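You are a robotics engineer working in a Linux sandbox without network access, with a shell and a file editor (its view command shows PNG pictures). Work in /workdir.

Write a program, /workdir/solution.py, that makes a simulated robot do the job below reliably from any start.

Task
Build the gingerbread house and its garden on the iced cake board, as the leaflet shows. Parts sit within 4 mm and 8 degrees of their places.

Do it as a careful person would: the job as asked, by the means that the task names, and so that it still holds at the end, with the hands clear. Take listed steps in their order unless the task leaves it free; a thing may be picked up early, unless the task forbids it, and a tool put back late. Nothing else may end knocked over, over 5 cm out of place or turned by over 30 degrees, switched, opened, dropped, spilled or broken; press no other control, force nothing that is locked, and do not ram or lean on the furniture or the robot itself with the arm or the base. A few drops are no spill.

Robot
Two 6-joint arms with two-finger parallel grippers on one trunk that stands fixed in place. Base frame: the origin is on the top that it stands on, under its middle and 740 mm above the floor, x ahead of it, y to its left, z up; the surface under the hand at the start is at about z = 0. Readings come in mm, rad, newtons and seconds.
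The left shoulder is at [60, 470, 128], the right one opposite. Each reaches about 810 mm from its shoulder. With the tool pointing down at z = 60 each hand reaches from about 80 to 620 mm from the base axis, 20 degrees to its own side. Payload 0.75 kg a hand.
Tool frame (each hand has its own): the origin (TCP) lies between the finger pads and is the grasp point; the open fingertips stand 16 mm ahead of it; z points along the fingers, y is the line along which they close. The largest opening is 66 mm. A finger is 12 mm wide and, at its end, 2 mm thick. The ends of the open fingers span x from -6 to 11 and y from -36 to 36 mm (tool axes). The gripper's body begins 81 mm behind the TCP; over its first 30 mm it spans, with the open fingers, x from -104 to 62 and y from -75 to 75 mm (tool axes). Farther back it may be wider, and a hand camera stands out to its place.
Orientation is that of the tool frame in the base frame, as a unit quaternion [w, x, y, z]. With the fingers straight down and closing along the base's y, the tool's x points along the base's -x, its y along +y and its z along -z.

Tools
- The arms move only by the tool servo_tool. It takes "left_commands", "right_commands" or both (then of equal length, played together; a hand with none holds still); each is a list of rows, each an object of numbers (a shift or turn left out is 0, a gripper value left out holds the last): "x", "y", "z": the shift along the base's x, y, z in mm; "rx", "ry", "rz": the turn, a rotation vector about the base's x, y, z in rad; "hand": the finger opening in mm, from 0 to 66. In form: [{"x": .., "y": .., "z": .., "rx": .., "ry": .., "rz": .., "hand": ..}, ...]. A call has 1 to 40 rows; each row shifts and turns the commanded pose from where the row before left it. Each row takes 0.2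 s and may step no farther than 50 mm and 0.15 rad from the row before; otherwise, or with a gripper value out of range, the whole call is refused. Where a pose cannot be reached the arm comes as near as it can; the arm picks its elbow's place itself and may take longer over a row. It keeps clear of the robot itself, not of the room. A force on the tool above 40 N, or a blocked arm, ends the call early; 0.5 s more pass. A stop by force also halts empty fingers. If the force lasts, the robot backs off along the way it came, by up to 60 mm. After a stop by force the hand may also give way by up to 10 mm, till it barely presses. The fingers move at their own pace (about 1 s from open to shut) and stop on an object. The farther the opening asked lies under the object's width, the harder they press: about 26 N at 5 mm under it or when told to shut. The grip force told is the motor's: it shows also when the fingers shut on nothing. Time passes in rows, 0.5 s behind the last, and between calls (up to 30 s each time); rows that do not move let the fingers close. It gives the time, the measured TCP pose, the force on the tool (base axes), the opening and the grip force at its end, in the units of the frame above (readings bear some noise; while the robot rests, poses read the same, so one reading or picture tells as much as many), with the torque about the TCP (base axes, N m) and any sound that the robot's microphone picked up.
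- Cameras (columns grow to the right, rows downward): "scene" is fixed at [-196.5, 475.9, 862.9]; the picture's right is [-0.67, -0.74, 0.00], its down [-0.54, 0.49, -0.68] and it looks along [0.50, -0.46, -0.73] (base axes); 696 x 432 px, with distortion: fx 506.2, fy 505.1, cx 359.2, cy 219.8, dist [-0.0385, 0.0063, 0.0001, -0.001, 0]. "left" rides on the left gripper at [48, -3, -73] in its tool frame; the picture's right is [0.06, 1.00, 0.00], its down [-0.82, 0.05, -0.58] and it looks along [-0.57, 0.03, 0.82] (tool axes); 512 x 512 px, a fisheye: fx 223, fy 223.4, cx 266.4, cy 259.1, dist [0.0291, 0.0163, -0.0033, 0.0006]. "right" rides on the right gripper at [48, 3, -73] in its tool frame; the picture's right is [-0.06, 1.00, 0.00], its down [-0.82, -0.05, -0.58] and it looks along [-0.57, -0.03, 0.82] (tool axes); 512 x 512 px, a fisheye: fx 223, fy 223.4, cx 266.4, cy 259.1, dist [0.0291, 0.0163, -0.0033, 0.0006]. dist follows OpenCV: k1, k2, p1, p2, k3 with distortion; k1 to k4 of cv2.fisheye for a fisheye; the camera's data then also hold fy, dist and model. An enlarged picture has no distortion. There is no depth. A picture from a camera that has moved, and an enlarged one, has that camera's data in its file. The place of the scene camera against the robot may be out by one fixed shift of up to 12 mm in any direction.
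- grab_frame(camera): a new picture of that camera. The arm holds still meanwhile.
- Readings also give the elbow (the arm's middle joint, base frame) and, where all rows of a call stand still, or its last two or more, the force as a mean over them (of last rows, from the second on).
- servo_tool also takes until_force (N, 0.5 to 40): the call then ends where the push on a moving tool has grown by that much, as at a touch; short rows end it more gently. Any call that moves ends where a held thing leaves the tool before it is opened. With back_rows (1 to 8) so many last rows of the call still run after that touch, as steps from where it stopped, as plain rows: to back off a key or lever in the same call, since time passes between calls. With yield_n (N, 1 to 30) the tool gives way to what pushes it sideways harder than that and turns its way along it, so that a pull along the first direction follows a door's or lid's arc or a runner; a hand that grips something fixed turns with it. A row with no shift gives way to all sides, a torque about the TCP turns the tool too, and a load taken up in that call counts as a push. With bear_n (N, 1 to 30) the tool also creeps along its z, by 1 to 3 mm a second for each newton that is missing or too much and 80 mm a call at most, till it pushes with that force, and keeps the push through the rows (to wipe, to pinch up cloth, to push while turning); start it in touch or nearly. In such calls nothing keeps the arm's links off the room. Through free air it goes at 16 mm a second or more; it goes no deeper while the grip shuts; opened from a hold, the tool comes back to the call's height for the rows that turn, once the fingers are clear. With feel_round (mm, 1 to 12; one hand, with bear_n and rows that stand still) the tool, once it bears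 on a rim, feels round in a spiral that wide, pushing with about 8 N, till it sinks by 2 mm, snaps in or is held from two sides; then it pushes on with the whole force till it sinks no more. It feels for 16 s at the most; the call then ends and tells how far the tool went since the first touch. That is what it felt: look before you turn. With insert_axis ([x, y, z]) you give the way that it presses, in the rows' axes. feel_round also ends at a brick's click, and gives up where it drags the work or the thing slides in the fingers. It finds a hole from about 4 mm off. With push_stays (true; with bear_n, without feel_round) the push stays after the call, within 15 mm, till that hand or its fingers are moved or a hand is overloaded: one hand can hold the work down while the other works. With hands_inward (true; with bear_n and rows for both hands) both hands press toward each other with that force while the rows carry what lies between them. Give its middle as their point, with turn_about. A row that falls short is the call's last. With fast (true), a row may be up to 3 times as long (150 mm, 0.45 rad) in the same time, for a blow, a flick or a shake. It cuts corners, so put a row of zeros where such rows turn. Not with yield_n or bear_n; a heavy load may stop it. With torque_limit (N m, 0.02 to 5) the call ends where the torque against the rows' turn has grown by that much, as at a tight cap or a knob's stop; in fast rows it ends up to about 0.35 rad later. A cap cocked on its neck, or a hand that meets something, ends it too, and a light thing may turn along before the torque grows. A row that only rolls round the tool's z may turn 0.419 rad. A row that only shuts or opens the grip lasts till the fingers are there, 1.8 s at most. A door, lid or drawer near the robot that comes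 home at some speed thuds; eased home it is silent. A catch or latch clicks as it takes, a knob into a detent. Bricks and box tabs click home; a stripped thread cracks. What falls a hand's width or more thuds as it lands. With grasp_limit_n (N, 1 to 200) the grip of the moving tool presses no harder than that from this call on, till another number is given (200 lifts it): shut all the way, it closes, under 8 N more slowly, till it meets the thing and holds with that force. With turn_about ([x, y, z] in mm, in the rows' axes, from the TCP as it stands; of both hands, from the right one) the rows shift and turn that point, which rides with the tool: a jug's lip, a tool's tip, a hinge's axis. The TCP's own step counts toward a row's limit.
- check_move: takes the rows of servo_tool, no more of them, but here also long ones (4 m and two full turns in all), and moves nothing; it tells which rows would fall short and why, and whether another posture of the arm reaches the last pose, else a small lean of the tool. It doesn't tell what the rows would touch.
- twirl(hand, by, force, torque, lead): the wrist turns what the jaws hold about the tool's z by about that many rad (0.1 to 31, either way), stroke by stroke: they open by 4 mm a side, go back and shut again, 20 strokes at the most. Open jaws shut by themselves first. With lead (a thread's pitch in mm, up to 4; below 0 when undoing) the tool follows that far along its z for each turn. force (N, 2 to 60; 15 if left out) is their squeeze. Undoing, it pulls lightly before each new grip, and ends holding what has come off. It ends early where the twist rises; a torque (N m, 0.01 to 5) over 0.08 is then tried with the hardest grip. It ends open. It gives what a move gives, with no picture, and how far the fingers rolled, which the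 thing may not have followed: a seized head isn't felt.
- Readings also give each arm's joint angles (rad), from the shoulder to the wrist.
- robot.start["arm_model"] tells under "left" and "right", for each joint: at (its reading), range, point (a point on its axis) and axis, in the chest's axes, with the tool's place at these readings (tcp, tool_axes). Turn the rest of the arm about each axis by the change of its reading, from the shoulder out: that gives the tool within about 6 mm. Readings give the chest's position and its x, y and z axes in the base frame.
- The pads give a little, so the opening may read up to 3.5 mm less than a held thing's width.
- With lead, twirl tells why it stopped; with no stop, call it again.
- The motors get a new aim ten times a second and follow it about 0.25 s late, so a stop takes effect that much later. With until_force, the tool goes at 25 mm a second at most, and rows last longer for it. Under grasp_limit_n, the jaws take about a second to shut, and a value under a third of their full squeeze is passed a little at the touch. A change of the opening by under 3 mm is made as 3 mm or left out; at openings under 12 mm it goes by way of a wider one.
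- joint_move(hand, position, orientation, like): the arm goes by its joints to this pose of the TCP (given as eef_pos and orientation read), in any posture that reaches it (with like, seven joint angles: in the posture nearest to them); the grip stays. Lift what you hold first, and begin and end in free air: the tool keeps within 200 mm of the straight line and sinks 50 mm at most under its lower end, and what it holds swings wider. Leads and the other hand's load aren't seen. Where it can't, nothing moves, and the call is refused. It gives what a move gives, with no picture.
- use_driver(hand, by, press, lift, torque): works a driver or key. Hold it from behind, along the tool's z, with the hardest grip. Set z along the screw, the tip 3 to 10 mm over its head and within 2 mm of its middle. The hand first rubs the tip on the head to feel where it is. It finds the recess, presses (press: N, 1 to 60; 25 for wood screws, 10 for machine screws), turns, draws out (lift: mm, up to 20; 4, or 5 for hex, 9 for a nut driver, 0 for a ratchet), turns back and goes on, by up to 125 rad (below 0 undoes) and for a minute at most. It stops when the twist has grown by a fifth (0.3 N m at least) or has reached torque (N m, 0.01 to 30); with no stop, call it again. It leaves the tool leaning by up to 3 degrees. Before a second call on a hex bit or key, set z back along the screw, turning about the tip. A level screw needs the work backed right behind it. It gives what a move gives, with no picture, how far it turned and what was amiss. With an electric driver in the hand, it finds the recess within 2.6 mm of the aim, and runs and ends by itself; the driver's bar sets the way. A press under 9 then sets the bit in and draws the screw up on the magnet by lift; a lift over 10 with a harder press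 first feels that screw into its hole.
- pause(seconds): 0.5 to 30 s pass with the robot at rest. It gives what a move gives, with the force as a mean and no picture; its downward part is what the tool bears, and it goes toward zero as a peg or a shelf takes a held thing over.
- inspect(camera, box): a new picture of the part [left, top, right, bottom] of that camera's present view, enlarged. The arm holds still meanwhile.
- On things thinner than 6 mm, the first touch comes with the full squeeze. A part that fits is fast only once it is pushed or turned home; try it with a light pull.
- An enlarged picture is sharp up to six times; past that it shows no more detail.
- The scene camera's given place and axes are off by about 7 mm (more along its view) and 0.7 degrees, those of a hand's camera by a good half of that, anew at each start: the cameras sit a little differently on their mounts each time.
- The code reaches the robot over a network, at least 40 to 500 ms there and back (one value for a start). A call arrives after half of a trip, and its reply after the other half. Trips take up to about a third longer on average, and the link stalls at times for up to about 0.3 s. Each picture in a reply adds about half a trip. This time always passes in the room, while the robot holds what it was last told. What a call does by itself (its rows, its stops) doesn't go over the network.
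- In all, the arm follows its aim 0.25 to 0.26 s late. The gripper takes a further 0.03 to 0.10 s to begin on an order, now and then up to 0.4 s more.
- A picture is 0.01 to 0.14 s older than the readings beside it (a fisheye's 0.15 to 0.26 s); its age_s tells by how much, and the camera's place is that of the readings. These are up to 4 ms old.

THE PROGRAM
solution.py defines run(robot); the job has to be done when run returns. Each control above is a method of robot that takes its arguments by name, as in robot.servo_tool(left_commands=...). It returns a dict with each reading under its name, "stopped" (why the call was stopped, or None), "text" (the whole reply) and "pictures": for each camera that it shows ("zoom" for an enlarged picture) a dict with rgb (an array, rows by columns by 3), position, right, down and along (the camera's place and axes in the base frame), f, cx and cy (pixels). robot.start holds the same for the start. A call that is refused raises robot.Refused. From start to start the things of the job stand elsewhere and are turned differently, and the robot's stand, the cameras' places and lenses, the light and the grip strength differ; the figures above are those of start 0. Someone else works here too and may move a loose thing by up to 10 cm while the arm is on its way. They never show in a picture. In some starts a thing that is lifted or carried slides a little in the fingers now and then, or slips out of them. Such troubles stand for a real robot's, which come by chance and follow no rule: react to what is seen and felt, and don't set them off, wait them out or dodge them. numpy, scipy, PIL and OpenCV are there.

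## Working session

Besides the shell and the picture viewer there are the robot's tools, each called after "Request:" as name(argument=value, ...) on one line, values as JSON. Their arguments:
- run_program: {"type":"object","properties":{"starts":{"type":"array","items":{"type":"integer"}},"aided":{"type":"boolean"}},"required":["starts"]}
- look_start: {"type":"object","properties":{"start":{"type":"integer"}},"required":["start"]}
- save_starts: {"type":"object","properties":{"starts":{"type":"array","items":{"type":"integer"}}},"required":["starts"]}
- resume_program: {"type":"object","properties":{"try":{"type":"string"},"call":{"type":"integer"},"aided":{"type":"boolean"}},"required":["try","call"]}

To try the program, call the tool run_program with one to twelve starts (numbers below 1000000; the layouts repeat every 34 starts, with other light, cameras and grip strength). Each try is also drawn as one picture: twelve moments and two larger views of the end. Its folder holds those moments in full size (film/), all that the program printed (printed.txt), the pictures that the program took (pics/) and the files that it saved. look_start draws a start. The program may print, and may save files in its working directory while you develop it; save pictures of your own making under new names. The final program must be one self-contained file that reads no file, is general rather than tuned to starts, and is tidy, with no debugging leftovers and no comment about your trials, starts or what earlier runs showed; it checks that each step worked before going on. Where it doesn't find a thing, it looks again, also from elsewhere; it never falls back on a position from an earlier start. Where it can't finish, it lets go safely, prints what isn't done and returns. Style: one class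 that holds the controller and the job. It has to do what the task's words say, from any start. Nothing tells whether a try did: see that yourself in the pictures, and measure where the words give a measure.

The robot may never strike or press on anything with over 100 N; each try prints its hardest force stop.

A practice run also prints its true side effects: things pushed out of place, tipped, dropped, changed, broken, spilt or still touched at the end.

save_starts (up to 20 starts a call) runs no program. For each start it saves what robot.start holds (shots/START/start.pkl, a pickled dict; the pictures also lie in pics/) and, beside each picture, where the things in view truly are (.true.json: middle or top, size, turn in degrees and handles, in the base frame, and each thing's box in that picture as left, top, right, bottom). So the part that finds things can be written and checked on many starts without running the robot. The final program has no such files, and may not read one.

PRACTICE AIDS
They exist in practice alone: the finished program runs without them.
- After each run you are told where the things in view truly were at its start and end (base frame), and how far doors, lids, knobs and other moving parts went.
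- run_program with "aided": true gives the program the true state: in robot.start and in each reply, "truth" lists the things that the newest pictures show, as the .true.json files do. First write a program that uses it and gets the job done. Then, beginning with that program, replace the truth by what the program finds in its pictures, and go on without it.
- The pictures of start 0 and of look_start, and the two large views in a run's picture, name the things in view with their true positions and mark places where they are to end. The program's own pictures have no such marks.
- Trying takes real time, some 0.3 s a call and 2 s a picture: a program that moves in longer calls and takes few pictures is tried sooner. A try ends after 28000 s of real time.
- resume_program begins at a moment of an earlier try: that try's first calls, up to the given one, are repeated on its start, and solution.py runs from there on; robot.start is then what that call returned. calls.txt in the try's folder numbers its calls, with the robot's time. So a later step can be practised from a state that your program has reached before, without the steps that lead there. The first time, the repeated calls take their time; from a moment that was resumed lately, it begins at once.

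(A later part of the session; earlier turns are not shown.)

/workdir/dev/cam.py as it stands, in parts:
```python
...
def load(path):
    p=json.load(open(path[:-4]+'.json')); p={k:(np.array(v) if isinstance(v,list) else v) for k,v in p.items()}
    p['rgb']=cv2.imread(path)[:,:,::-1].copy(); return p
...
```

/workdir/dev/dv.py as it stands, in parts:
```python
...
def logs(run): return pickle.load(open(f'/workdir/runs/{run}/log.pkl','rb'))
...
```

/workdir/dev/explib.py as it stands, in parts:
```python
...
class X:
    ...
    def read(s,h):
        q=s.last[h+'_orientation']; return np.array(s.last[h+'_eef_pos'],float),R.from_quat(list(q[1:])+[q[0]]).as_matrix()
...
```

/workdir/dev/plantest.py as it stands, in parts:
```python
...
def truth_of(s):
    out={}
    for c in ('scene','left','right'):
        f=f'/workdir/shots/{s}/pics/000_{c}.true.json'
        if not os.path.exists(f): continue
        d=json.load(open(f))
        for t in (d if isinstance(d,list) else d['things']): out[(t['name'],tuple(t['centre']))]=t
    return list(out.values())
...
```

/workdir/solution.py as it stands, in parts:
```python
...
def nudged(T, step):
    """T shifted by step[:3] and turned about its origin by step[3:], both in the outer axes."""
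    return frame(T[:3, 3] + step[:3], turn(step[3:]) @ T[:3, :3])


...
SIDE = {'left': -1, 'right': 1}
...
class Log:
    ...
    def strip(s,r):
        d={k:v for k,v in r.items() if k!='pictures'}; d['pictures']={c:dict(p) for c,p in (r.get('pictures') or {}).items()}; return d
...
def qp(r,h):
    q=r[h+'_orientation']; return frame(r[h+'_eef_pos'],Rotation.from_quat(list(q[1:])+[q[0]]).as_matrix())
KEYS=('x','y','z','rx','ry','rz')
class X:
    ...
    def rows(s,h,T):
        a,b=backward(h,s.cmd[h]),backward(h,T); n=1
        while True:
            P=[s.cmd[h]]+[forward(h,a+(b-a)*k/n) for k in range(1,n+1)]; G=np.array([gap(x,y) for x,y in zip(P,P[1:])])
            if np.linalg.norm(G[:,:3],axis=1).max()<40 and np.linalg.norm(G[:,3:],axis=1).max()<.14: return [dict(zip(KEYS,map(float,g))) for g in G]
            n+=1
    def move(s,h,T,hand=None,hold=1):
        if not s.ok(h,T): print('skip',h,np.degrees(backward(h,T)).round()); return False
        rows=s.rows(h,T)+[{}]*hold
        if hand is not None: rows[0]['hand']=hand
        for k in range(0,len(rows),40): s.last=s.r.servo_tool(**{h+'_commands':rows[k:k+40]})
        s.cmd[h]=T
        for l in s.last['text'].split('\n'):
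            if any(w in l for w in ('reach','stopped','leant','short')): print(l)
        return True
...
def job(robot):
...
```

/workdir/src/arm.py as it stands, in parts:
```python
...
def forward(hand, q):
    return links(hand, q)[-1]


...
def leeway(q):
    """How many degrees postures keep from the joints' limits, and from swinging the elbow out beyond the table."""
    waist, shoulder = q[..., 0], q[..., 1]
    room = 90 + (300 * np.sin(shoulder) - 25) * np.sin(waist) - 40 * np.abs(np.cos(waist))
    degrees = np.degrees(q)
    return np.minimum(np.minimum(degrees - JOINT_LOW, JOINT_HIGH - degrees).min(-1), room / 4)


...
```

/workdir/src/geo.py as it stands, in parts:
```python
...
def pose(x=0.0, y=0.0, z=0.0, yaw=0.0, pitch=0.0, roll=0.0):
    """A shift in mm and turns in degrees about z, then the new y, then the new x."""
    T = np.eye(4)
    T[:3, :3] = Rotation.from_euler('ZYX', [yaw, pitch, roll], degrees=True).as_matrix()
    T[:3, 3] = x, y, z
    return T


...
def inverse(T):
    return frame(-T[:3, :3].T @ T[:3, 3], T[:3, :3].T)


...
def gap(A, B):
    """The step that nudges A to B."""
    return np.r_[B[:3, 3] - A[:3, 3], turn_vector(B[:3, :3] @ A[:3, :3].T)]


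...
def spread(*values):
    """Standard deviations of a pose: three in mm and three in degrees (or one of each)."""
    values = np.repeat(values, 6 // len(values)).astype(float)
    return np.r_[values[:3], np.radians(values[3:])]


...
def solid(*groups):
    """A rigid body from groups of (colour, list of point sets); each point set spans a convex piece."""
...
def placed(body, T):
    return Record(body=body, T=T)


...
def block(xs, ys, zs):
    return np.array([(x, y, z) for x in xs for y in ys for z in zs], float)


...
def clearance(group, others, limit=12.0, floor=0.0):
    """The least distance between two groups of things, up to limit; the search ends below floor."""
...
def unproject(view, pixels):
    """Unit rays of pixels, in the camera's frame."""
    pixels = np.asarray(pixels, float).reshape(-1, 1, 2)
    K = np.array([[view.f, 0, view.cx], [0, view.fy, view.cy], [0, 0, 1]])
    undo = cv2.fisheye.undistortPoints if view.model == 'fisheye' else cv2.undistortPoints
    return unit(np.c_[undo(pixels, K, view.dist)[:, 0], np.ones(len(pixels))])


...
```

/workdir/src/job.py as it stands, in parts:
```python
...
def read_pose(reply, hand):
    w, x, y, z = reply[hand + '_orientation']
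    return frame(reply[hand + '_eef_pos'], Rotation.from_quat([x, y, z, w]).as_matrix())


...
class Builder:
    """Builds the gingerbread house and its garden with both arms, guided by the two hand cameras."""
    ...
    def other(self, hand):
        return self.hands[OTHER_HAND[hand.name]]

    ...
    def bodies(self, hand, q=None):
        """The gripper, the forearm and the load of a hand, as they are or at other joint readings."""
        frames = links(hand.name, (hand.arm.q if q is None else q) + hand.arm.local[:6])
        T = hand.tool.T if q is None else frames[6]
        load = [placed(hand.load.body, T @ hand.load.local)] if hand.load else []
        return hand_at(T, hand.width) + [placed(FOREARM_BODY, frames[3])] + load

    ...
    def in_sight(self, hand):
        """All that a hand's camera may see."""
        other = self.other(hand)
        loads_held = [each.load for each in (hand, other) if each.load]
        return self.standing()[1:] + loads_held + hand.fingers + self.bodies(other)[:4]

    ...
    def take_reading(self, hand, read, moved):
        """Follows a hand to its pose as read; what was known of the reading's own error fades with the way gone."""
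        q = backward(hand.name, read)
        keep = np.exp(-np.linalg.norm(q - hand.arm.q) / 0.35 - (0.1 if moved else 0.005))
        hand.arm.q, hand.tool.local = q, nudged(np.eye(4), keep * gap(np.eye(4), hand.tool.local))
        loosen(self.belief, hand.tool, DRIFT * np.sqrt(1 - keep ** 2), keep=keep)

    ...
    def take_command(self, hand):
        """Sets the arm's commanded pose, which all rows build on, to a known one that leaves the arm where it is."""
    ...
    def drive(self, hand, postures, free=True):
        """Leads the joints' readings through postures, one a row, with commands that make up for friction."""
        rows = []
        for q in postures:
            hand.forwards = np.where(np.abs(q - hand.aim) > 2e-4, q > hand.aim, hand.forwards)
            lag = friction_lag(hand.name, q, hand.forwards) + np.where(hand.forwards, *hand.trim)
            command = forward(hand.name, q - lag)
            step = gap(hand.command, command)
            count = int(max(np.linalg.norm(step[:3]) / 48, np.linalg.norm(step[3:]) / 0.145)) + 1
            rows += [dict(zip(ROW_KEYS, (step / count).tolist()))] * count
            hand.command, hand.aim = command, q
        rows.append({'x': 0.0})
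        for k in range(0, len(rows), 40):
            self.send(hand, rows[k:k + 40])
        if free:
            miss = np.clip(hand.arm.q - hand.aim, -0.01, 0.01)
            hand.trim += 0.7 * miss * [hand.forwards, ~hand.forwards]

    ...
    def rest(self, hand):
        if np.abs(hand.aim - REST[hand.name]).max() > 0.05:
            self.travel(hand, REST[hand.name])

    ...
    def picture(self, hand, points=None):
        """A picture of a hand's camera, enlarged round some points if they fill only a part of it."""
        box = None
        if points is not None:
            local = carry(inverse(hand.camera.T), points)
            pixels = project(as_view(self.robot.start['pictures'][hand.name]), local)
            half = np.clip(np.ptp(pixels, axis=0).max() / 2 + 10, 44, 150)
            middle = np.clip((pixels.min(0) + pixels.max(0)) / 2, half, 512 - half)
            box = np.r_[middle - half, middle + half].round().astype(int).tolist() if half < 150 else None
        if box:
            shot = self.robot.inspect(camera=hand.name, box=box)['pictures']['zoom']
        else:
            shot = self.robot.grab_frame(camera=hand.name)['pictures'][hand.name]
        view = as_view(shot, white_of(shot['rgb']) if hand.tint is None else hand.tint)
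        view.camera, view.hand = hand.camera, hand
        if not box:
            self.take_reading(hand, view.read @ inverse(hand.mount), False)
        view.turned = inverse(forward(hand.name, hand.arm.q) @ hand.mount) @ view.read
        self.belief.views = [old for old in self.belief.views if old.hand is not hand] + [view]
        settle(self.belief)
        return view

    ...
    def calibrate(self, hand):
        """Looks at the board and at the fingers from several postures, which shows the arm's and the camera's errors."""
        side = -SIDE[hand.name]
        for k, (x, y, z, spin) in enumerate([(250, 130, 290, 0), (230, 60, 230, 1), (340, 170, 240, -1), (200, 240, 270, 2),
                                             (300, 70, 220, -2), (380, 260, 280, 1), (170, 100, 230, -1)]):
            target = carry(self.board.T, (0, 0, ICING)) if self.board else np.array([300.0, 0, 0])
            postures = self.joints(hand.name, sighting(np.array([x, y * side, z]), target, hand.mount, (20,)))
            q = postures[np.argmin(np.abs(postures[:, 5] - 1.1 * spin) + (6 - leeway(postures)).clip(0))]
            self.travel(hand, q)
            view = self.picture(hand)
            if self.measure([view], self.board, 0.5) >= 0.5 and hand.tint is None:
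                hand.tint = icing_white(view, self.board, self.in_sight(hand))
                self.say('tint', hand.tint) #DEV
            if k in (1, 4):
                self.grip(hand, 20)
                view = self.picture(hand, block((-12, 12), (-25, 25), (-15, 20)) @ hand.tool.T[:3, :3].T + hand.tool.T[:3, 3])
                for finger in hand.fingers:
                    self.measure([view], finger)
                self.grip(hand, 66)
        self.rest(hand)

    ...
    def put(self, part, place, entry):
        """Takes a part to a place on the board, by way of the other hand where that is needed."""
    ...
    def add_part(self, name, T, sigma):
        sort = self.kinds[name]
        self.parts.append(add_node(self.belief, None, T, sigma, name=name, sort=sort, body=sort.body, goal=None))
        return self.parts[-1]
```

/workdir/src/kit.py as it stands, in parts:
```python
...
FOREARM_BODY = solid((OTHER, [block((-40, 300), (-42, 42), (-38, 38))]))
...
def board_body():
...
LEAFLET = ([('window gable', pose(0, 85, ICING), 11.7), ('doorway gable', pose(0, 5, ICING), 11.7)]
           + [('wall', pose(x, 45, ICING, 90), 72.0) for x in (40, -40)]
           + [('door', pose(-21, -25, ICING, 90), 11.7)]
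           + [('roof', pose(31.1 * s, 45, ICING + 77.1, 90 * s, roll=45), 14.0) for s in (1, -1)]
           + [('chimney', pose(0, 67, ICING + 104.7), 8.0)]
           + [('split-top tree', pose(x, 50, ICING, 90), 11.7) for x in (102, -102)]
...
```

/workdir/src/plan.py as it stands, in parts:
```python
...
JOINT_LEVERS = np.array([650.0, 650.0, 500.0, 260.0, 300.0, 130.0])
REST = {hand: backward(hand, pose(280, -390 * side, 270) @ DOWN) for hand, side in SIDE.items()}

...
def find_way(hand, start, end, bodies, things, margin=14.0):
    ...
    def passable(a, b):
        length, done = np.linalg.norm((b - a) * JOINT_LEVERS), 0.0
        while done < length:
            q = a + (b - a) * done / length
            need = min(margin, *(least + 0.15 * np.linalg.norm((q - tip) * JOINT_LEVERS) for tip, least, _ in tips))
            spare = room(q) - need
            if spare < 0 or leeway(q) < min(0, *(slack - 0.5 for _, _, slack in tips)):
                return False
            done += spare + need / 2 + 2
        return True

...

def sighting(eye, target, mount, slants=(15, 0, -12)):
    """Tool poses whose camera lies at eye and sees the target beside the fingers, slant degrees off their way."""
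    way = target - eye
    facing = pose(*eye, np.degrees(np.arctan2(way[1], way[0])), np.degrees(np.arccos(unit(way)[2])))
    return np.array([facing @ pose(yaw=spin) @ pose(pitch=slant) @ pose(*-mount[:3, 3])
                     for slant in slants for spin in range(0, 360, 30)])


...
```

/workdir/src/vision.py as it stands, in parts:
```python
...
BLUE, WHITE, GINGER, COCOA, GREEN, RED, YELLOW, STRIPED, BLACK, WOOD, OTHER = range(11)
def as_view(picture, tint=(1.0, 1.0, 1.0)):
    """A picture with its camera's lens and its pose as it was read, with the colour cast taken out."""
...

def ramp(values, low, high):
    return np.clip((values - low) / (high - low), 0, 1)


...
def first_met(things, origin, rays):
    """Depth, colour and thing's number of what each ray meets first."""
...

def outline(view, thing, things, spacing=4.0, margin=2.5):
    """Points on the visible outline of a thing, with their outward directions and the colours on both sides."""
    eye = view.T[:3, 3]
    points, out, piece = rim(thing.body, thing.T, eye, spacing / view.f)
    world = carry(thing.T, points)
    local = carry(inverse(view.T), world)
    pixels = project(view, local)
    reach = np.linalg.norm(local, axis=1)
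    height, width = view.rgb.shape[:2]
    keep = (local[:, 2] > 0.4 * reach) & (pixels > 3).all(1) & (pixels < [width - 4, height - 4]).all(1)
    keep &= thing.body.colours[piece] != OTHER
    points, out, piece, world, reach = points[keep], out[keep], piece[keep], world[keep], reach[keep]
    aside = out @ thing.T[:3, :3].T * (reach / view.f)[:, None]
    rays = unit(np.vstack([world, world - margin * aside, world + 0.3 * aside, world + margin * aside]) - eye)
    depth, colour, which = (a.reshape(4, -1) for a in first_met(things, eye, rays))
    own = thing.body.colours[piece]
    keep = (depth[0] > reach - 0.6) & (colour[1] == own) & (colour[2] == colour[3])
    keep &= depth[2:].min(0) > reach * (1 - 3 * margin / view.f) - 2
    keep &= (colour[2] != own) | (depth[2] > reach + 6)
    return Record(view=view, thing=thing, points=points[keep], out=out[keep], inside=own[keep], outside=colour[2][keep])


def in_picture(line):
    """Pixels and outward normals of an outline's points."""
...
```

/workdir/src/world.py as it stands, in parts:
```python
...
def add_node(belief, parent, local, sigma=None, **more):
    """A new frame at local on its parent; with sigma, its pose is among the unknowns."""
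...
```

```bash
cd /workdir && python3 - <<'E'
s=open('src/vision.py').read()
s=s.replace('''def ramp(values''','''def white_of(pixels):
    """The colour cast and brightness of a camera, from pixels of which the bright grey ones show white things."""
    pixels = np.asarray(pixels, float).reshape(-1, 3)
    pale = pixels[(pixels.min(1) > 90) & (pixels.max(1) < 1.3 * pixels.min(1))]
    unclipped = pale[pale.max(1) < 252]
    if len(unclipped) < 20:
        return np.ones(3)
    cast_of_light = np.median(unclipped / unclipped[:, 1:2], axis=0)
    return cast_of_light * np.percentile(pale[:, 1], 70) / 215


def ramp(values''')
s=s.replace('''def outline(view''','''def white_in(view, thing, things):
    """The camera's white, from the pixels that show a thing's white pieces."""
    pixels = block(np.arange(40, 470, 4), np.arange(40, 470, 4), [0])[:, :2]
    _, colour, which = first_met(things, view.T[:3, 3], unproject(view, pixels) @ view.T[:3, :3].T)
    own = (colour == WHITE) & np.array([each is thing for each in things])[which]
    return white_of(view.raw[pixels[own, 1].astype(int), pixels[own, 0].astype(int)])


def outline(view''')
open('src/vision.py','w').write(s)
s=open('src/job.py').read()
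s=s.replace('''        if not box:
            self.take_reading(hand, view.read @ inverse(hand.mount), False)
        view.turned = inverse(forward(hand.name, hand.arm.q) @ hand.mount) @ view.read
''','''        self.take_reading(hand, view.read @ inverse(hand.mount), False)
''').replace("icing_white(","white_in(").replace("rows.append({'x': 0.0})","rows += [{'x': 0.0}] * 2")
open('src/job.py','w').write(s)
s=open('src/plan.py').read()
s=s.replace("slants=(15, 0, -12)","slants=(20, 8)")
open('src/plan.py','w').write(s)
E
cat > dev/devjob.py <<'E'
import pickle,time,traceback,os
NAMES={'gingerbread wall':'wall','gingerbread roof':'roof','split-top tree biscuit':'split-top tree','pointed tree biscuit':'pointed tree','gingerbread fence':'fence','candy cane':'cane','chocolate door biscuit':'door'}
class Count:
    def __init__(s,robot): s.r=robot; s.start=robot.start; s.Refused=robot.Refused; s.n=0; s.pics=0; s.last=robot.start; s.truth=robot.start.get('truth'); s.rows=[]
    def __getattr__(s,n):
        def f(**k):
            r=getattr(s.r,n)(**k); s.n+=1; s.pics+=bool(r.get('pictures')); s.last=r
            if r.get('pictures'): s.truth=r.get('truth')
            s.rows.append((n,k,{a:(b if a!='pictures' else {c:{x:y for x,y in p.items() if x!='rgb'} for c,p in (b or {}).items()}) for a,b in r.items() if a!='text'}))
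            return r
        return f
LOG=open('log.txt','w'); T0=time.time()
np.set_printoptions(precision=2,suppress=True,linewidth=200,legacy='1.25')
def say(self,*a):
    if a[0]=='text':
        a=[l for l in a[1] if l.strip()]
        if not a: return
    print('[%d]'%self.robot.n,*a,file=LOG,flush=True)
def name_of(self,t): return getattr(t,'name','board' if t is self.board else 'finger')
def seen(self,views,thing,quality,lines,before):
    g=gap(before,thing.T); 
    self.say('  see',''.join(v.hand.name[0] for v in views),name_of(self,thing),'q%.2f'%quality,['%d/%d %.2f'%(l.found.sum(),len(l.found),np.median(np.abs(l.offsets[l.found])) if l.found.any() else 9) for l in lines],'moved',g[:3].round(1),np.degrees(g[3:]).round(1))
    for v in views:
        if not hasattr(v,'n'): v.n=self.robot.n-(len(views)-1-[x is v for x in views].index(True)); v.im=np.ascontiguousarray(v.raw[:,:,::-1])
        ls=[l for l in lines if l.view is v] or [outline(v,thing,self.in_sight(v.hand))]
        for l in ls:
            if not len(l.points): continue
            for k,p in enumerate(in_picture(l)[0]):
                ok=hasattr(l,'found') and l.found[k]
                cv2.circle(v.im,tuple(np.round(p*16).astype(int)),14,(0,220,0) if ok else (255,0,255) if lines else (0,0,255),-1,cv2.LINE_AA,4)
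        cv2.imwrite('v%04d%s.jpg'%(v.n,v.hand.name[0]),v.im)
Builder.say=say; Builder.seen=seen
def aided_setup(b):
    tr=b.robot.start['truth']
    for h in b.hands.values(): b.take_command(h)
    t=[x for x in tr if 'board' in x['name']][0]
    for t2 in tr:
        n=NAMES.get(t2['name'],t2['name'])
        if n in b.kinds:
            T=pose(*t2['centre'][:2],10 if n!='roof' else max(0,t2['centre'][2]-12),t2['yaw'])
            if n=='cane': T=T@pose(-11)
            b.add_part(n,T,spread(2,2,1,1,1,1) if n not in('cane','roof') else spread(2,2,2,3,3,4)); h=b.kinds[n].holder
            if h: b.fixtures.append(placed(solid((OTHER,[block((-h,h),(-9,9) if h not in(10,11) else (-h,h),(-10,12.5 if h not in (10,11) else 17))])),T))
    b.board=add_node(b.belief,None,pose(*t['centre'][:2],0,t['yaw']),spread(2,2,.5,.2,.2,1),body=board_body())
    for h in b.hands.values(): b.rest(h)
    for h in b.hands.values(): b.calibrate(h)
    for h in b.hands.values(): b.say(h.name,np.degrees(h.arm.local),gap(h.mount,h.camera.local)*[1,1,1,57,57,57])
E
cat > dev/main1.py <<'E'
def run(robot):
    robot=Count(robot); b=Builder(robot)
    try:
        aided_setup(b)
        for name,place,entry in LEAFLET[:5]:
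            c=[p for p in b.parts if p.name==name and p.goal is None]
            if c: b.put(c[0],place,entry)
    except Exception as e:
        traceback.print_exc(file=LOG); print('FAILED',repr(e))
    print(robot.n,'calls',robot.pics,'pics',round(time.time()-T0),'s'); LOG.close(); pickle.dump(robot.rows,open('rows.pkl','wb'))
E
cat > dev/mk.sh <<'E'
#!/bin/bash
# mk.sh files... -> solution.py
cd /workdir; cat src/geo.py src/vision.py src/arm.py src/world.py src/kit.py src/plan.py $(ls src/find.py 2>/dev/null) src/job.py "$@" | grep -v -E '^from (geo|vision|arm|kit|find|plan|world|job) import' > solution.py
E
dev/mk.sh dev/devjob.py dev/main1.py && cd tmp && python3 -c "
import sys; sys.path[:0]=['..']; import solution" && python3 -c "import numpy; print(numpy.__version__)"; cat ../runs/008_start3/printed.txt | head; python3 - <<'E'
import sys; sys.path[:0]=['/workdir/dev']
from dv import *
import pickle
print([ (t['name'],t['centre']) for t in logs('008_start3')[0][2]['truth']])
E
```

```text
2.3.5
[ 52.   6. 101.  40.  42. -61.]
[ 52.   6. 101.  40.  42. -61.]
every row is in reach
[ 56.  11.  89.  20.  57. -41.]
[ 56.  11.  89.  20.  57. -41.]
right hand would fall short: row 8, 9 (row 8: the arm would meet the other arm; short by 10.0 mm and 0.0 rad; no clear posture reaches the last pose from here; it does with the tool turned by [0.192, 0.157, 0.087] rad about the base axes)
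[('iced cake board', [302.0, 8.0, 15.0]), ('doorway gable', [433.0, 395.0, 64.0]), ('gingerbread wall', [368.0, 396.0, 40.0]), ('gingerbread roof', [253.0, 397.0, 22.0]), ('window gable', [432.0, 251.0, 64.0]), ('gingerbread wall', [367.0, 252.0, 40.0]), ('gingerbread roof', [254.0, 239.0, 22.0]), ('split-top tree biscuit', [360.0, -205.0, 41.0]), ('pointed tree biscuit', [425.0, -205.0, 46.0]), ('gingerbread fence', [285.0, -208.0, 27.0]), ('candy cane', [360.0, -397.0, 46.0]), ('split-top tree biscuit', [360.0, -295.0, 41.0]), ('pointed tree biscuit', [425.0, -295.0, 46.0]), ('gingerbread fence', [285.0, -303.0, 27.0]), ('candy cane', [425.0, -397.0, 46.0]), ('chocolate door biscuit', [215.0, -205.0, 32.0])]
```

Request:
run_program(starts=[16], aided=true)

```text
start 16: the simulator could not run this start; take another
```

Request:
run_program(starts=[2], aided=true)

```text
start 2: the simulator could not run this start; take another
```

```bash
cd /workdir && ls -la runs runs/009* runs/010* 2>&1 | tail -40; free -m; df -h /workdir | tail -1; ps aux --sort=-%mem | head -5; wc solution.py
```

```text
drwxr-xr-x  3 agent agent 4096 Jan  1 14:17 002_start1
drwxr-xr-x  4 agent agent 4096 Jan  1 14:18 003_start0
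drwxr-xr-x  4 agent agent 4096 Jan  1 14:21 004_start0
drwxr-xr-x  4 agent agent 4096 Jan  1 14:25 005_start0
drwxr-xr-x  4 agent agent 4096 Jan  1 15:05 006_start17
drwxr-xr-x  4 agent agent 4096 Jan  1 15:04 006_start19
drwxr-xr-x  4 agent agent 4096 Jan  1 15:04 006_start2
drwxr-xr-x  4 agent agent 4096 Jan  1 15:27 007_start17
drwxr-xr-x  4 agent agent 4096 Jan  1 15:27 007_start19
drwxr-xr-x  4 agent agent 4096 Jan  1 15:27 007_start2
drwxr-xr-x  4 agent agent 4096 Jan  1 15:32 008_start3
drwxr-xr-x  4 agent agent 4096 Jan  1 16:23 009_start16
drwxr-xr-x  4 agent agent 4096 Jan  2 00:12 010_start2

runs/009_start16:
total 96
drwxr-xr-x  4 agent agent  4096 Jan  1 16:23 .
drwxr-xr-x 15 agent agent  4096 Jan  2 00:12 ..
drwxr-xr-x  2 agent agent  4096 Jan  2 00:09 .link
-rw-r--r--  1 agent agent     0 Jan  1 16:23 log.txt
drwxr-xr-x  2 agent agent  4096 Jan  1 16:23 pics
-rw-r--r--  1 agent agent     0 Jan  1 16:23 printed.txt
-rw-r--r--  1 agent agent 78434 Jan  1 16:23 solution.py

runs/010_start2:
total 628
drwxr-xr-x  4 agent agent  4096 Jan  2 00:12 .
drwxr-xr-x 15 agent agent  4096 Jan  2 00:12 ..
drwxr-xr-x  2 agent agent  4096 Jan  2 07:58 .link
-rw-r--r--  1 agent agent  1084 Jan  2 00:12 log.txt
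drwxr-xr-x  2 agent agent  4096 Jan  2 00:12 pics
-rw-r--r--  1 agent agent     0 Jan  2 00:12 printed.txt
-rw-r--r--  1 agent agent 78434 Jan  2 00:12 solution.py
-rw-r--r--  1 agent agent 83323 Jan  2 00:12 v0006l.jpg
-rw-r--r--  1 agent agent 83134 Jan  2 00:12 v0008l.jpg
-rw-r--r--  1 agent agent 55032 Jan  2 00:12 v0010l.jpg
-rw-r--r--  1 agent agent 81019 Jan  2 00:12 v0013l.jpg
-rw-r--r--  1 agent agent 84471 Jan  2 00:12 v0015l.jpg
-rw-r--r--  1 agent agent 82446 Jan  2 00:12 v0018l.jpg
-rw-r--r--  1 agent agent 53922 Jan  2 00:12 v0020l.jpg
               total        used        free      shared  buff/cache   available
Mem:            3984         273        3805          13          58        3711
Swap:              0           0           0
/dev/vda        252G  2.3G   79G   3% /
USER       PID %CPU %MEM    VSZ   RSS TTY      STAT START   TIME COMMAND
root         1  0.2  0.3  64572 12676 ?        S<Ll Jan01   3:19 /process_api --firecracker-init --addr 0.0.0.0:2024 --max-ws-buffer-size 32768 --block-local-connections --log-vsock-port 5002 --control-vsock-port 5001 --listen-vsock-port 2024 --tcp-readiness-only --auth-required
agent      451  0.0  0.1   6140  5100 ?        Ss   Jan01   0:00 bash /dev/fd/3
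agent     4629  0.0  0.1   7112  4236 ?        R    17:18   0:00 ps aux --sort=-%mem
 1473  9730 78434 solution.py
```

```bash
cd /workdir
cat runs/010_start2/log.txt; ls runs/009_start16/pics runs/010_start2/pics | head -40
cat > dev/fake.py <<'E'
"""kinematic stand-in robot, no pictures of worth: only to catch hangs and crashes"""
import sys,pickle,signal,faulthandler,os
sys.path[:0]=['/workdir']
os.makedirs('/workdir/tmp/fake',exist_ok=True); os.chdir('/workdir/tmp/fake')
faulthandler.dump_traceback_later(int(sys.argv[2]),exit=True)
import solution as S, numpy as np, json
from solution import *
s=int(sys.argv[1]); st=pickle.load(open(f'/workdir/shots/{s}/start.pkl','rb')); tr={}
for c in ('scene','left','right'):
    d=json.load(open(f'/workdir/shots/{s}/pics/000_{c}.true.json'))
    for t in (d if isinstance(d,list) else d['things']): tr[(t['name'],tuple(t['centre']))]=t
st['truth']=list(tr.values())
class R:
    Refused=KeyError; start=st
    def __init__(s): s.T={h:read_pose(st,h) for h in SIDE}; s.w={h:66. for h in SIDE}; s.M={h:inverse(s.T[h])@as_view(st['pictures'][h]).read for h in SIDE}
    def reply(s):
        r={'stopped':None,'text':''}
        for h in SIDE:
            x,y,z,w=Rotation.from_matrix(s.T[h][:3,:3]).as_quat(); r.update({h+'_eef_pos':s.T[h][:3,3],h+'_orientation':[w,x,y,z],h+'_width':s.w[h]})
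        return r
    def joint_move(s,hand,position,orientation,like): s.T[hand]=read_pose({'a_eef_pos':position,'a_orientation':orientation},'a'); return s.reply()
    def servo_tool(s,**k):
        for h in SIDE:
            for row in k.get(h+'_commands',[]): s.T[h]=nudged(s.T[h],np.array([row.get(a,0) for a in ROW_KEYS],float)); s.w[h]=max(row.get('hand',s.w[h]),6)
        return s.reply()
    def grab_frame(s,camera,box=None):
        C=s.T[camera]@s.M[camera]; p=dict(st['pictures'][camera],position=C[:3,3],right=C[:3,0],down=C[:3,1],along=C[:3,2]); return {'pictures':{camera:p,'zoom':p},'stopped':None}
    inspect=grab_frame
S.run(R())
E
timeout 100 python3 dev/fake.py 16 20 2>&1 | tail -12; cat tmp/fake/log.txt | head
```

```text
[2] way left 1 [ 20. -23. 105.  -0.  98.  20.]
[3] way right 1 [ 20. -23. 105.  -0.  98.  20.]
[4] way left 1 [57. 15. 73. 11. 92.  1.]
[6]   see l board q0.82 ['375/414 0.26'] moved [ 0.3 -0.1  0. ] [ 0.   0.  -0.6]
[6] tint [1.3  1.14 1.04]
[6] way left 1 [58. 19. 82. 17. 76. 54.]
[8]   see l board q0.92 ['466/506 0.21'] moved [ 0.1 -0.3  0. ] [ 0.  -0.   0.1]
[10]   see l finger q0.83 ['114/115 0.08'] moved [ 0.4 -1.2 -2.2] [-0.1  0.1 -0.3]
[10]   see l finger q0.74 ['101/102 0.18'] moved [ 0.6 -0.4 -3.7] [-0.1 -0.1 -0.3]
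[11] way left 1 [ 47.  12.  85.  16.  79. -73.]
[13]   see l board q0.90 ['438/451 0.29'] moved [-0.2  0.7  0. ] [ 0.  -0.  -0.2]
[13] way left 1 [ 34. -18. 125.  48.  65.  20.]
[15]   see l board q0.80 ['335/355 0.25'] moved [ 0.3 -0.8  0. ] [0.  0.  0.1]
[15] way left 1 [  65.   12.   93.   -4.   58. -115.]
[18]   see l board q0.94 ['482/515 0.31'] moved [ 0.1 -0.3 -0. ] [ 0.  -0.   0.1]
[20]   see l finger q0.64 ['105/116 0.11'] moved [ 0.  0. -0.] [ 0.  0. -0.]
[20]   see l finger q0.63 ['108/115 0.13'] moved [ 0.1 -0.  -0.1] [ 0.1 -0.  -0.1]
runs/009_start16/pics:
000_left.json
000_left.png
000_right.json
000_right.png
000_scene.json
000_scene.png

runs/010_start2/pics:
000_left.json
000_left.png
000_right.json
000_right.png
000_scene.json
000_scene.png
008_left.json
008_left.png
010_left.json
010_left.png
013_zoom.json
013_zoom.png
017_left.json
017_left.png
020_left.json
020_left.png
024_left.json
024_left.png
026_zoom.json
026_zoom.png
Timeout (0:00:20)!
Thread 0x00007f96a52be780 (most recent call first):
  File "/workdir/solution.py", line 145 in distances
  File "/workdir/solution.py", line 162 in clearance
  File "/workdir/solution.py", line 960 in room
  File "/workdir/solution.py", line 967 in passable
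  File "/workdir/solution.py", line 988 in find_way
  File "/workdir/solution.py", line 1157 in travel
  File "/workdir/solution.py", line 1187 in rest
  File "/workdir/solution.py", line 1461 in aided_setup
  File "/workdir/solution.py", line 1467 in run
  File "/workdir/dev/fake.py", line 29 in <module>
```

```bash
cd /workdir && cat > tmp/t.py <<'E'
import sys,pickle; sys.path[:0]=['/workdir/src']
from job import *
st=pickle.load(open('/workdir/shots/16/start.pkl','rb'))
b=Builder(Record(start=st))
for h in b.hands.values():
    for q in (h.aim,REST[h.name]):
        print(h.name,np.degrees(q).round(),[[round(float(clearance([x],[y],40,-99)),1) for y in [ROOM]+b.bodies(b.other(h))] for x in b.bodies(h,q)],leeway(q))
print(ROOM.body.lows,ROOM.body.highs)
E
timeout 60 python3 tmp/t.py
```

```text
left [ 63.  34.  42.  -0. 104.  63.] [[40.0, 40.0, 40.0, 40.0, 40.0], [40.0, 40.0, 40.0, 40.0, 40.0], [40.0, 40.0, 40.0, 40.0, 40.0], [40.0, 40.0, 40.0, 3.6, -31.5]] 11.667127757331208
left [ 20. -23. 105.  -0.  98.  20.] [[40.0, 40.0, 40.0, 40.0, 40.0], [40.0, 40.0, 40.0, 40.0, 40.0], [40.0, 40.0, 40.0, 40.0, 40.0], [40.0, 40.0, 40.0, 40.0, 40.0]] 0.9158415400332949
right [ 31.  -4.  81.  -0. 104.  31.] [[40.0, 40.0, 40.0, 40.0, 40.0], [40.0, 40.0, 40.0, 40.0, 40.0], [40.0, 40.0, 40.0, 40.0, 3.6], [40.0, 40.0, 40.0, 40.0, -31.5]] 7.728617194463647
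right [ 20. -23. 105.  -0.  98.  20.] [[40.0, 40.0, 40.0, 40.0, 40.0], [40.0, 40.0, 40.0, 40.0, 40.0], [40.0, 40.0, 40.0, 40.0, 40.0], [40.0, 40.0, 40.0, 40.0, 28.3]] 0.9158415400332949
[[-200. -700.  -40.]
 [ -62.  -62.    0.]
 [ 470. -450.    0.]] [[700. 700.   0.]
 [ 62.  62. 700.]
 [700. 350. 420.]]
```

```bash
cd /workdir && python3 - <<'E'
s=open('src/plan.py').read()
s=s.replace("done += spare + need / 2 + 2","done += spare + max(need, 0) / 2 + 2").replace("pose(280, -390 * side, 270)","pose(330, -385 * side, 265)")
open('src/plan.py','w').write(s)
s=open('src/job.py').read()
s=s.replace("placed(FOREARM_BODY, frames[3])","placed(FOREARM_BODY, frames[2])")
open('src/job.py','w').write(s)
s=open('dev/devjob.py').read()
s=s.replace("np.set_printoptions(precision","""import faulthandler,signal
def watchdog(seconds):
    faulthandler.dump_traceback_later(seconds+30,exit=True,file=LOG)
    def ring(*a): raise KeyboardInterrupt('watchdog')
    try: signal.signal(signal.SIGALRM,ring); signal.alarm(seconds)
    except ValueError: pass
np.set_printoptions(precision""").replace("print('[%d]'%self.robot.n,","print('[%d %ds]'%(self.robot.n,time.time()-T0),")
open('dev/devjob.py','w').write(s)
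s=open('dev/main1.py').read()
s=s.replace("    robot=Count(robot)","    watchdog(600); robot=Count(robot)").replace("except Exception as e","except BaseException as e").replace("LOG.close()","LOG.flush(); signal.alarm(0)")
open('dev/main1.py','w').write(s)
s=open('dev/fake.py').read()
s=s.replace("S.run(R())","""S.watchdog=lambda s:None
def measure(self,views,thing,least=0.4): return 0.9
S.Builder.measure=measure; S.friction_lag=lambda *a:np.zeros(6); S.white_in=lambda *a:np.ones(3)
S.run(R())""")
open('dev/fake.py','w').write(s)
E
dev/mk.sh dev/devjob.py dev/main1.py; timeout 200 python3 dev/fake.py 16 120 2>&1 | tail -12; grep -v -E 'way|settle|down' tmp/fake/log.txt | tail -30
```

```text
217 calls 58 pics 8 s
[6 0s] tint [1. 1. 1.]
[30 0s] tint [1. 1. 1.]
[52 1s] left [0. 0. 0. 0. 0. 0. 0. 0. 0. 0.] [0. 0. 0. 0. 0. 0.]
[52 1s] right [0. 0. 0. 0. 0. 0. 0. 0. 0. 0.] [0. 0. 0. 0. 0. 0.]
[52 1s] ROUTE window gable [('left', array([ 0.,  0., 92.]), array([ 0.,  0., -1.]))] 0.0
[60 1s] grasped 6 7.0 [ 0. -0. -0.] [-0. -0. -0.]
[69 2s] hover [ 0.   0.  14.7] [0. 0. 0.]
[78 2s] PLACED window gable attempt 0 q 0.90 miss 0.00 mm 0.00 deg
[87 2s] grasped 6 7.0 [ 0.  0. -0.] [-0. -0. -0.]
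[96 3s] hover [ 0.   0.  14.7] [ 0. -0.  0.]
[105 3s] ROUTE wall [('left', array([ 0.,  0., 46.]), array([ 0.,  0., -1.]))] 1.462544642857122
[114 4s] grasped 6 7.0 [-0.  0.  0.] [-0. -0. -0.]
[123 4s] hover [-0.  0. 75.] [0. 0. 0.]
[147 4s] PLACED wall attempt 0 q 0.90 miss 0.00 mm 0.00 deg
[147 5s] ROUTE wall [('left', array([ 0.,  0., 46.]), array([ 0.,  0., -1.]))] 1.4625446428572801
[157 5s] grasped 6 7.0 [-0. -0.  0.] [0. 0. 0.]
[165 6s] hover [ 0. -0. 75.] [-0. -0.  0.]
[189 6s] PLACED wall attempt 0 q 0.90 miss 0.00 mm 0.00 deg
[189 6s] ROUTE door [('right', array([-5.,  0., 31.]), array([ 0.26,  0.  , -0.97]))] 0.5212909849811839
[199 6s] grasped 6 7.0 [ 0.  0. -0.] [-0. -0. -0.]
[208 8s] hover [-0.   0.  14.7] [ 0.  0. -0.]
[217 8s] PLACED door attempt 0 q 0.90 miss 0.00 mm 0.00 deg
```

Request:
run_program(starts=[2], aided=true)

```text
start 2: the program ran to its end; ended at 538 s after 218 calls; force stops 0; side effects: house wall0 is still touched; picture: runs/011_start2/film.png
truly, at the start (base frame, mm): iced cake board middle [263.0, 14.0, 15.0], turned 86.0 degrees; doorway gable middle [425.0, 392.0, 64.0], turned -90.0 degrees; gingerbread wall middle [360.0, 392.0, 40.0], turned -90.0 degrees; gingerbread roof middle [237.0, 357.0, 22.0], turned 91.0 degrees; window gable middle [425.0, 248.0, 64.0], turned -90.0 degrees; gingerbread wall middle [360.0, 248.0, 40.0], turned -90.0 degrees; gingerbread roof middle [120.0, 271.0, 12.0], turned -85.0 degrees; split-top tree biscuit middle [360.0, -205.0, 41.0], turned -90.0 degrees; pointed tree biscuit middle [425.0, -205.0, 46.0], turned -90.0 degrees; gingerbread fence middle [285.0, -208.0, 27.0], turned -90.0 degrees; candy cane middle [360.0, -397.0, 46.0], turned -90.0 degrees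; split-top tree biscuit middle [360.0, -295.0, 41.0], turned -90.0 degrees; pointed tree biscuit middle [425.0, -295.0, 46.0], turned -90.0 degrees; gingerbread fence middle [285.0, -303.0, 27.0], turned -90.0 degrees; candy cane middle [425.0, -397.0, 46.0], turned -90.0 degrees; chocolate door biscuit middle [215.0, -205.0, 32.0], turned -90.0 degrees
truly, at the end (base frame, mm): iced cake board middle [263.0, 14.0, 15.0], turned 86.0 degrees; doorway gable middle [258.0, 14.0, 68.0], turned 86.0 degrees; gingerbread wall middle [222.0, 56.0, 121.0], turned -4.0 degrees; gingerbread roof middle [237.0, 357.0, 22.0], turned 91.0 degrees; window gable middle [178.0, 20.0, 68.0], turned 86.0 degrees; gingerbread wall middle [360.0, 248.0, 40.0], turned -90.0 degrees; gingerbread roof middle [120.0, 271.0, 12.0], turned -85.0 degrees; split-top tree biscuit middle [360.0, -205.0, 41.0], turned -90.0 degrees; pointed tree biscuit middle [425.0, -205.0, 46.0], turned -90.0 degrees; gingerbread fence middle [285.0, -208.0, 27.0], turned -90.0 degrees; candy cane middle [360.0, -397.0, 46.0], turned -90.0 degrees; split-top tree biscuit middle [360.0, -295.0, 41.0], turned -90.0 degrees; pointed tree biscuit middle [425.0, -295.0, 46.0], turned -90.0 degrees; gingerbread fence middle [285.0, -303.0, 27.0], turned -90.0 degrees; candy cane middle [425.0, -397.0, 46.0], turned -90.0 degrees; chocolate door biscuit middle [215.0, -205.0, 32.0], turned -90.0 degrees
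FAILED RuntimeError('the wall does not go in')
218 calls 58 pics 486 s
```

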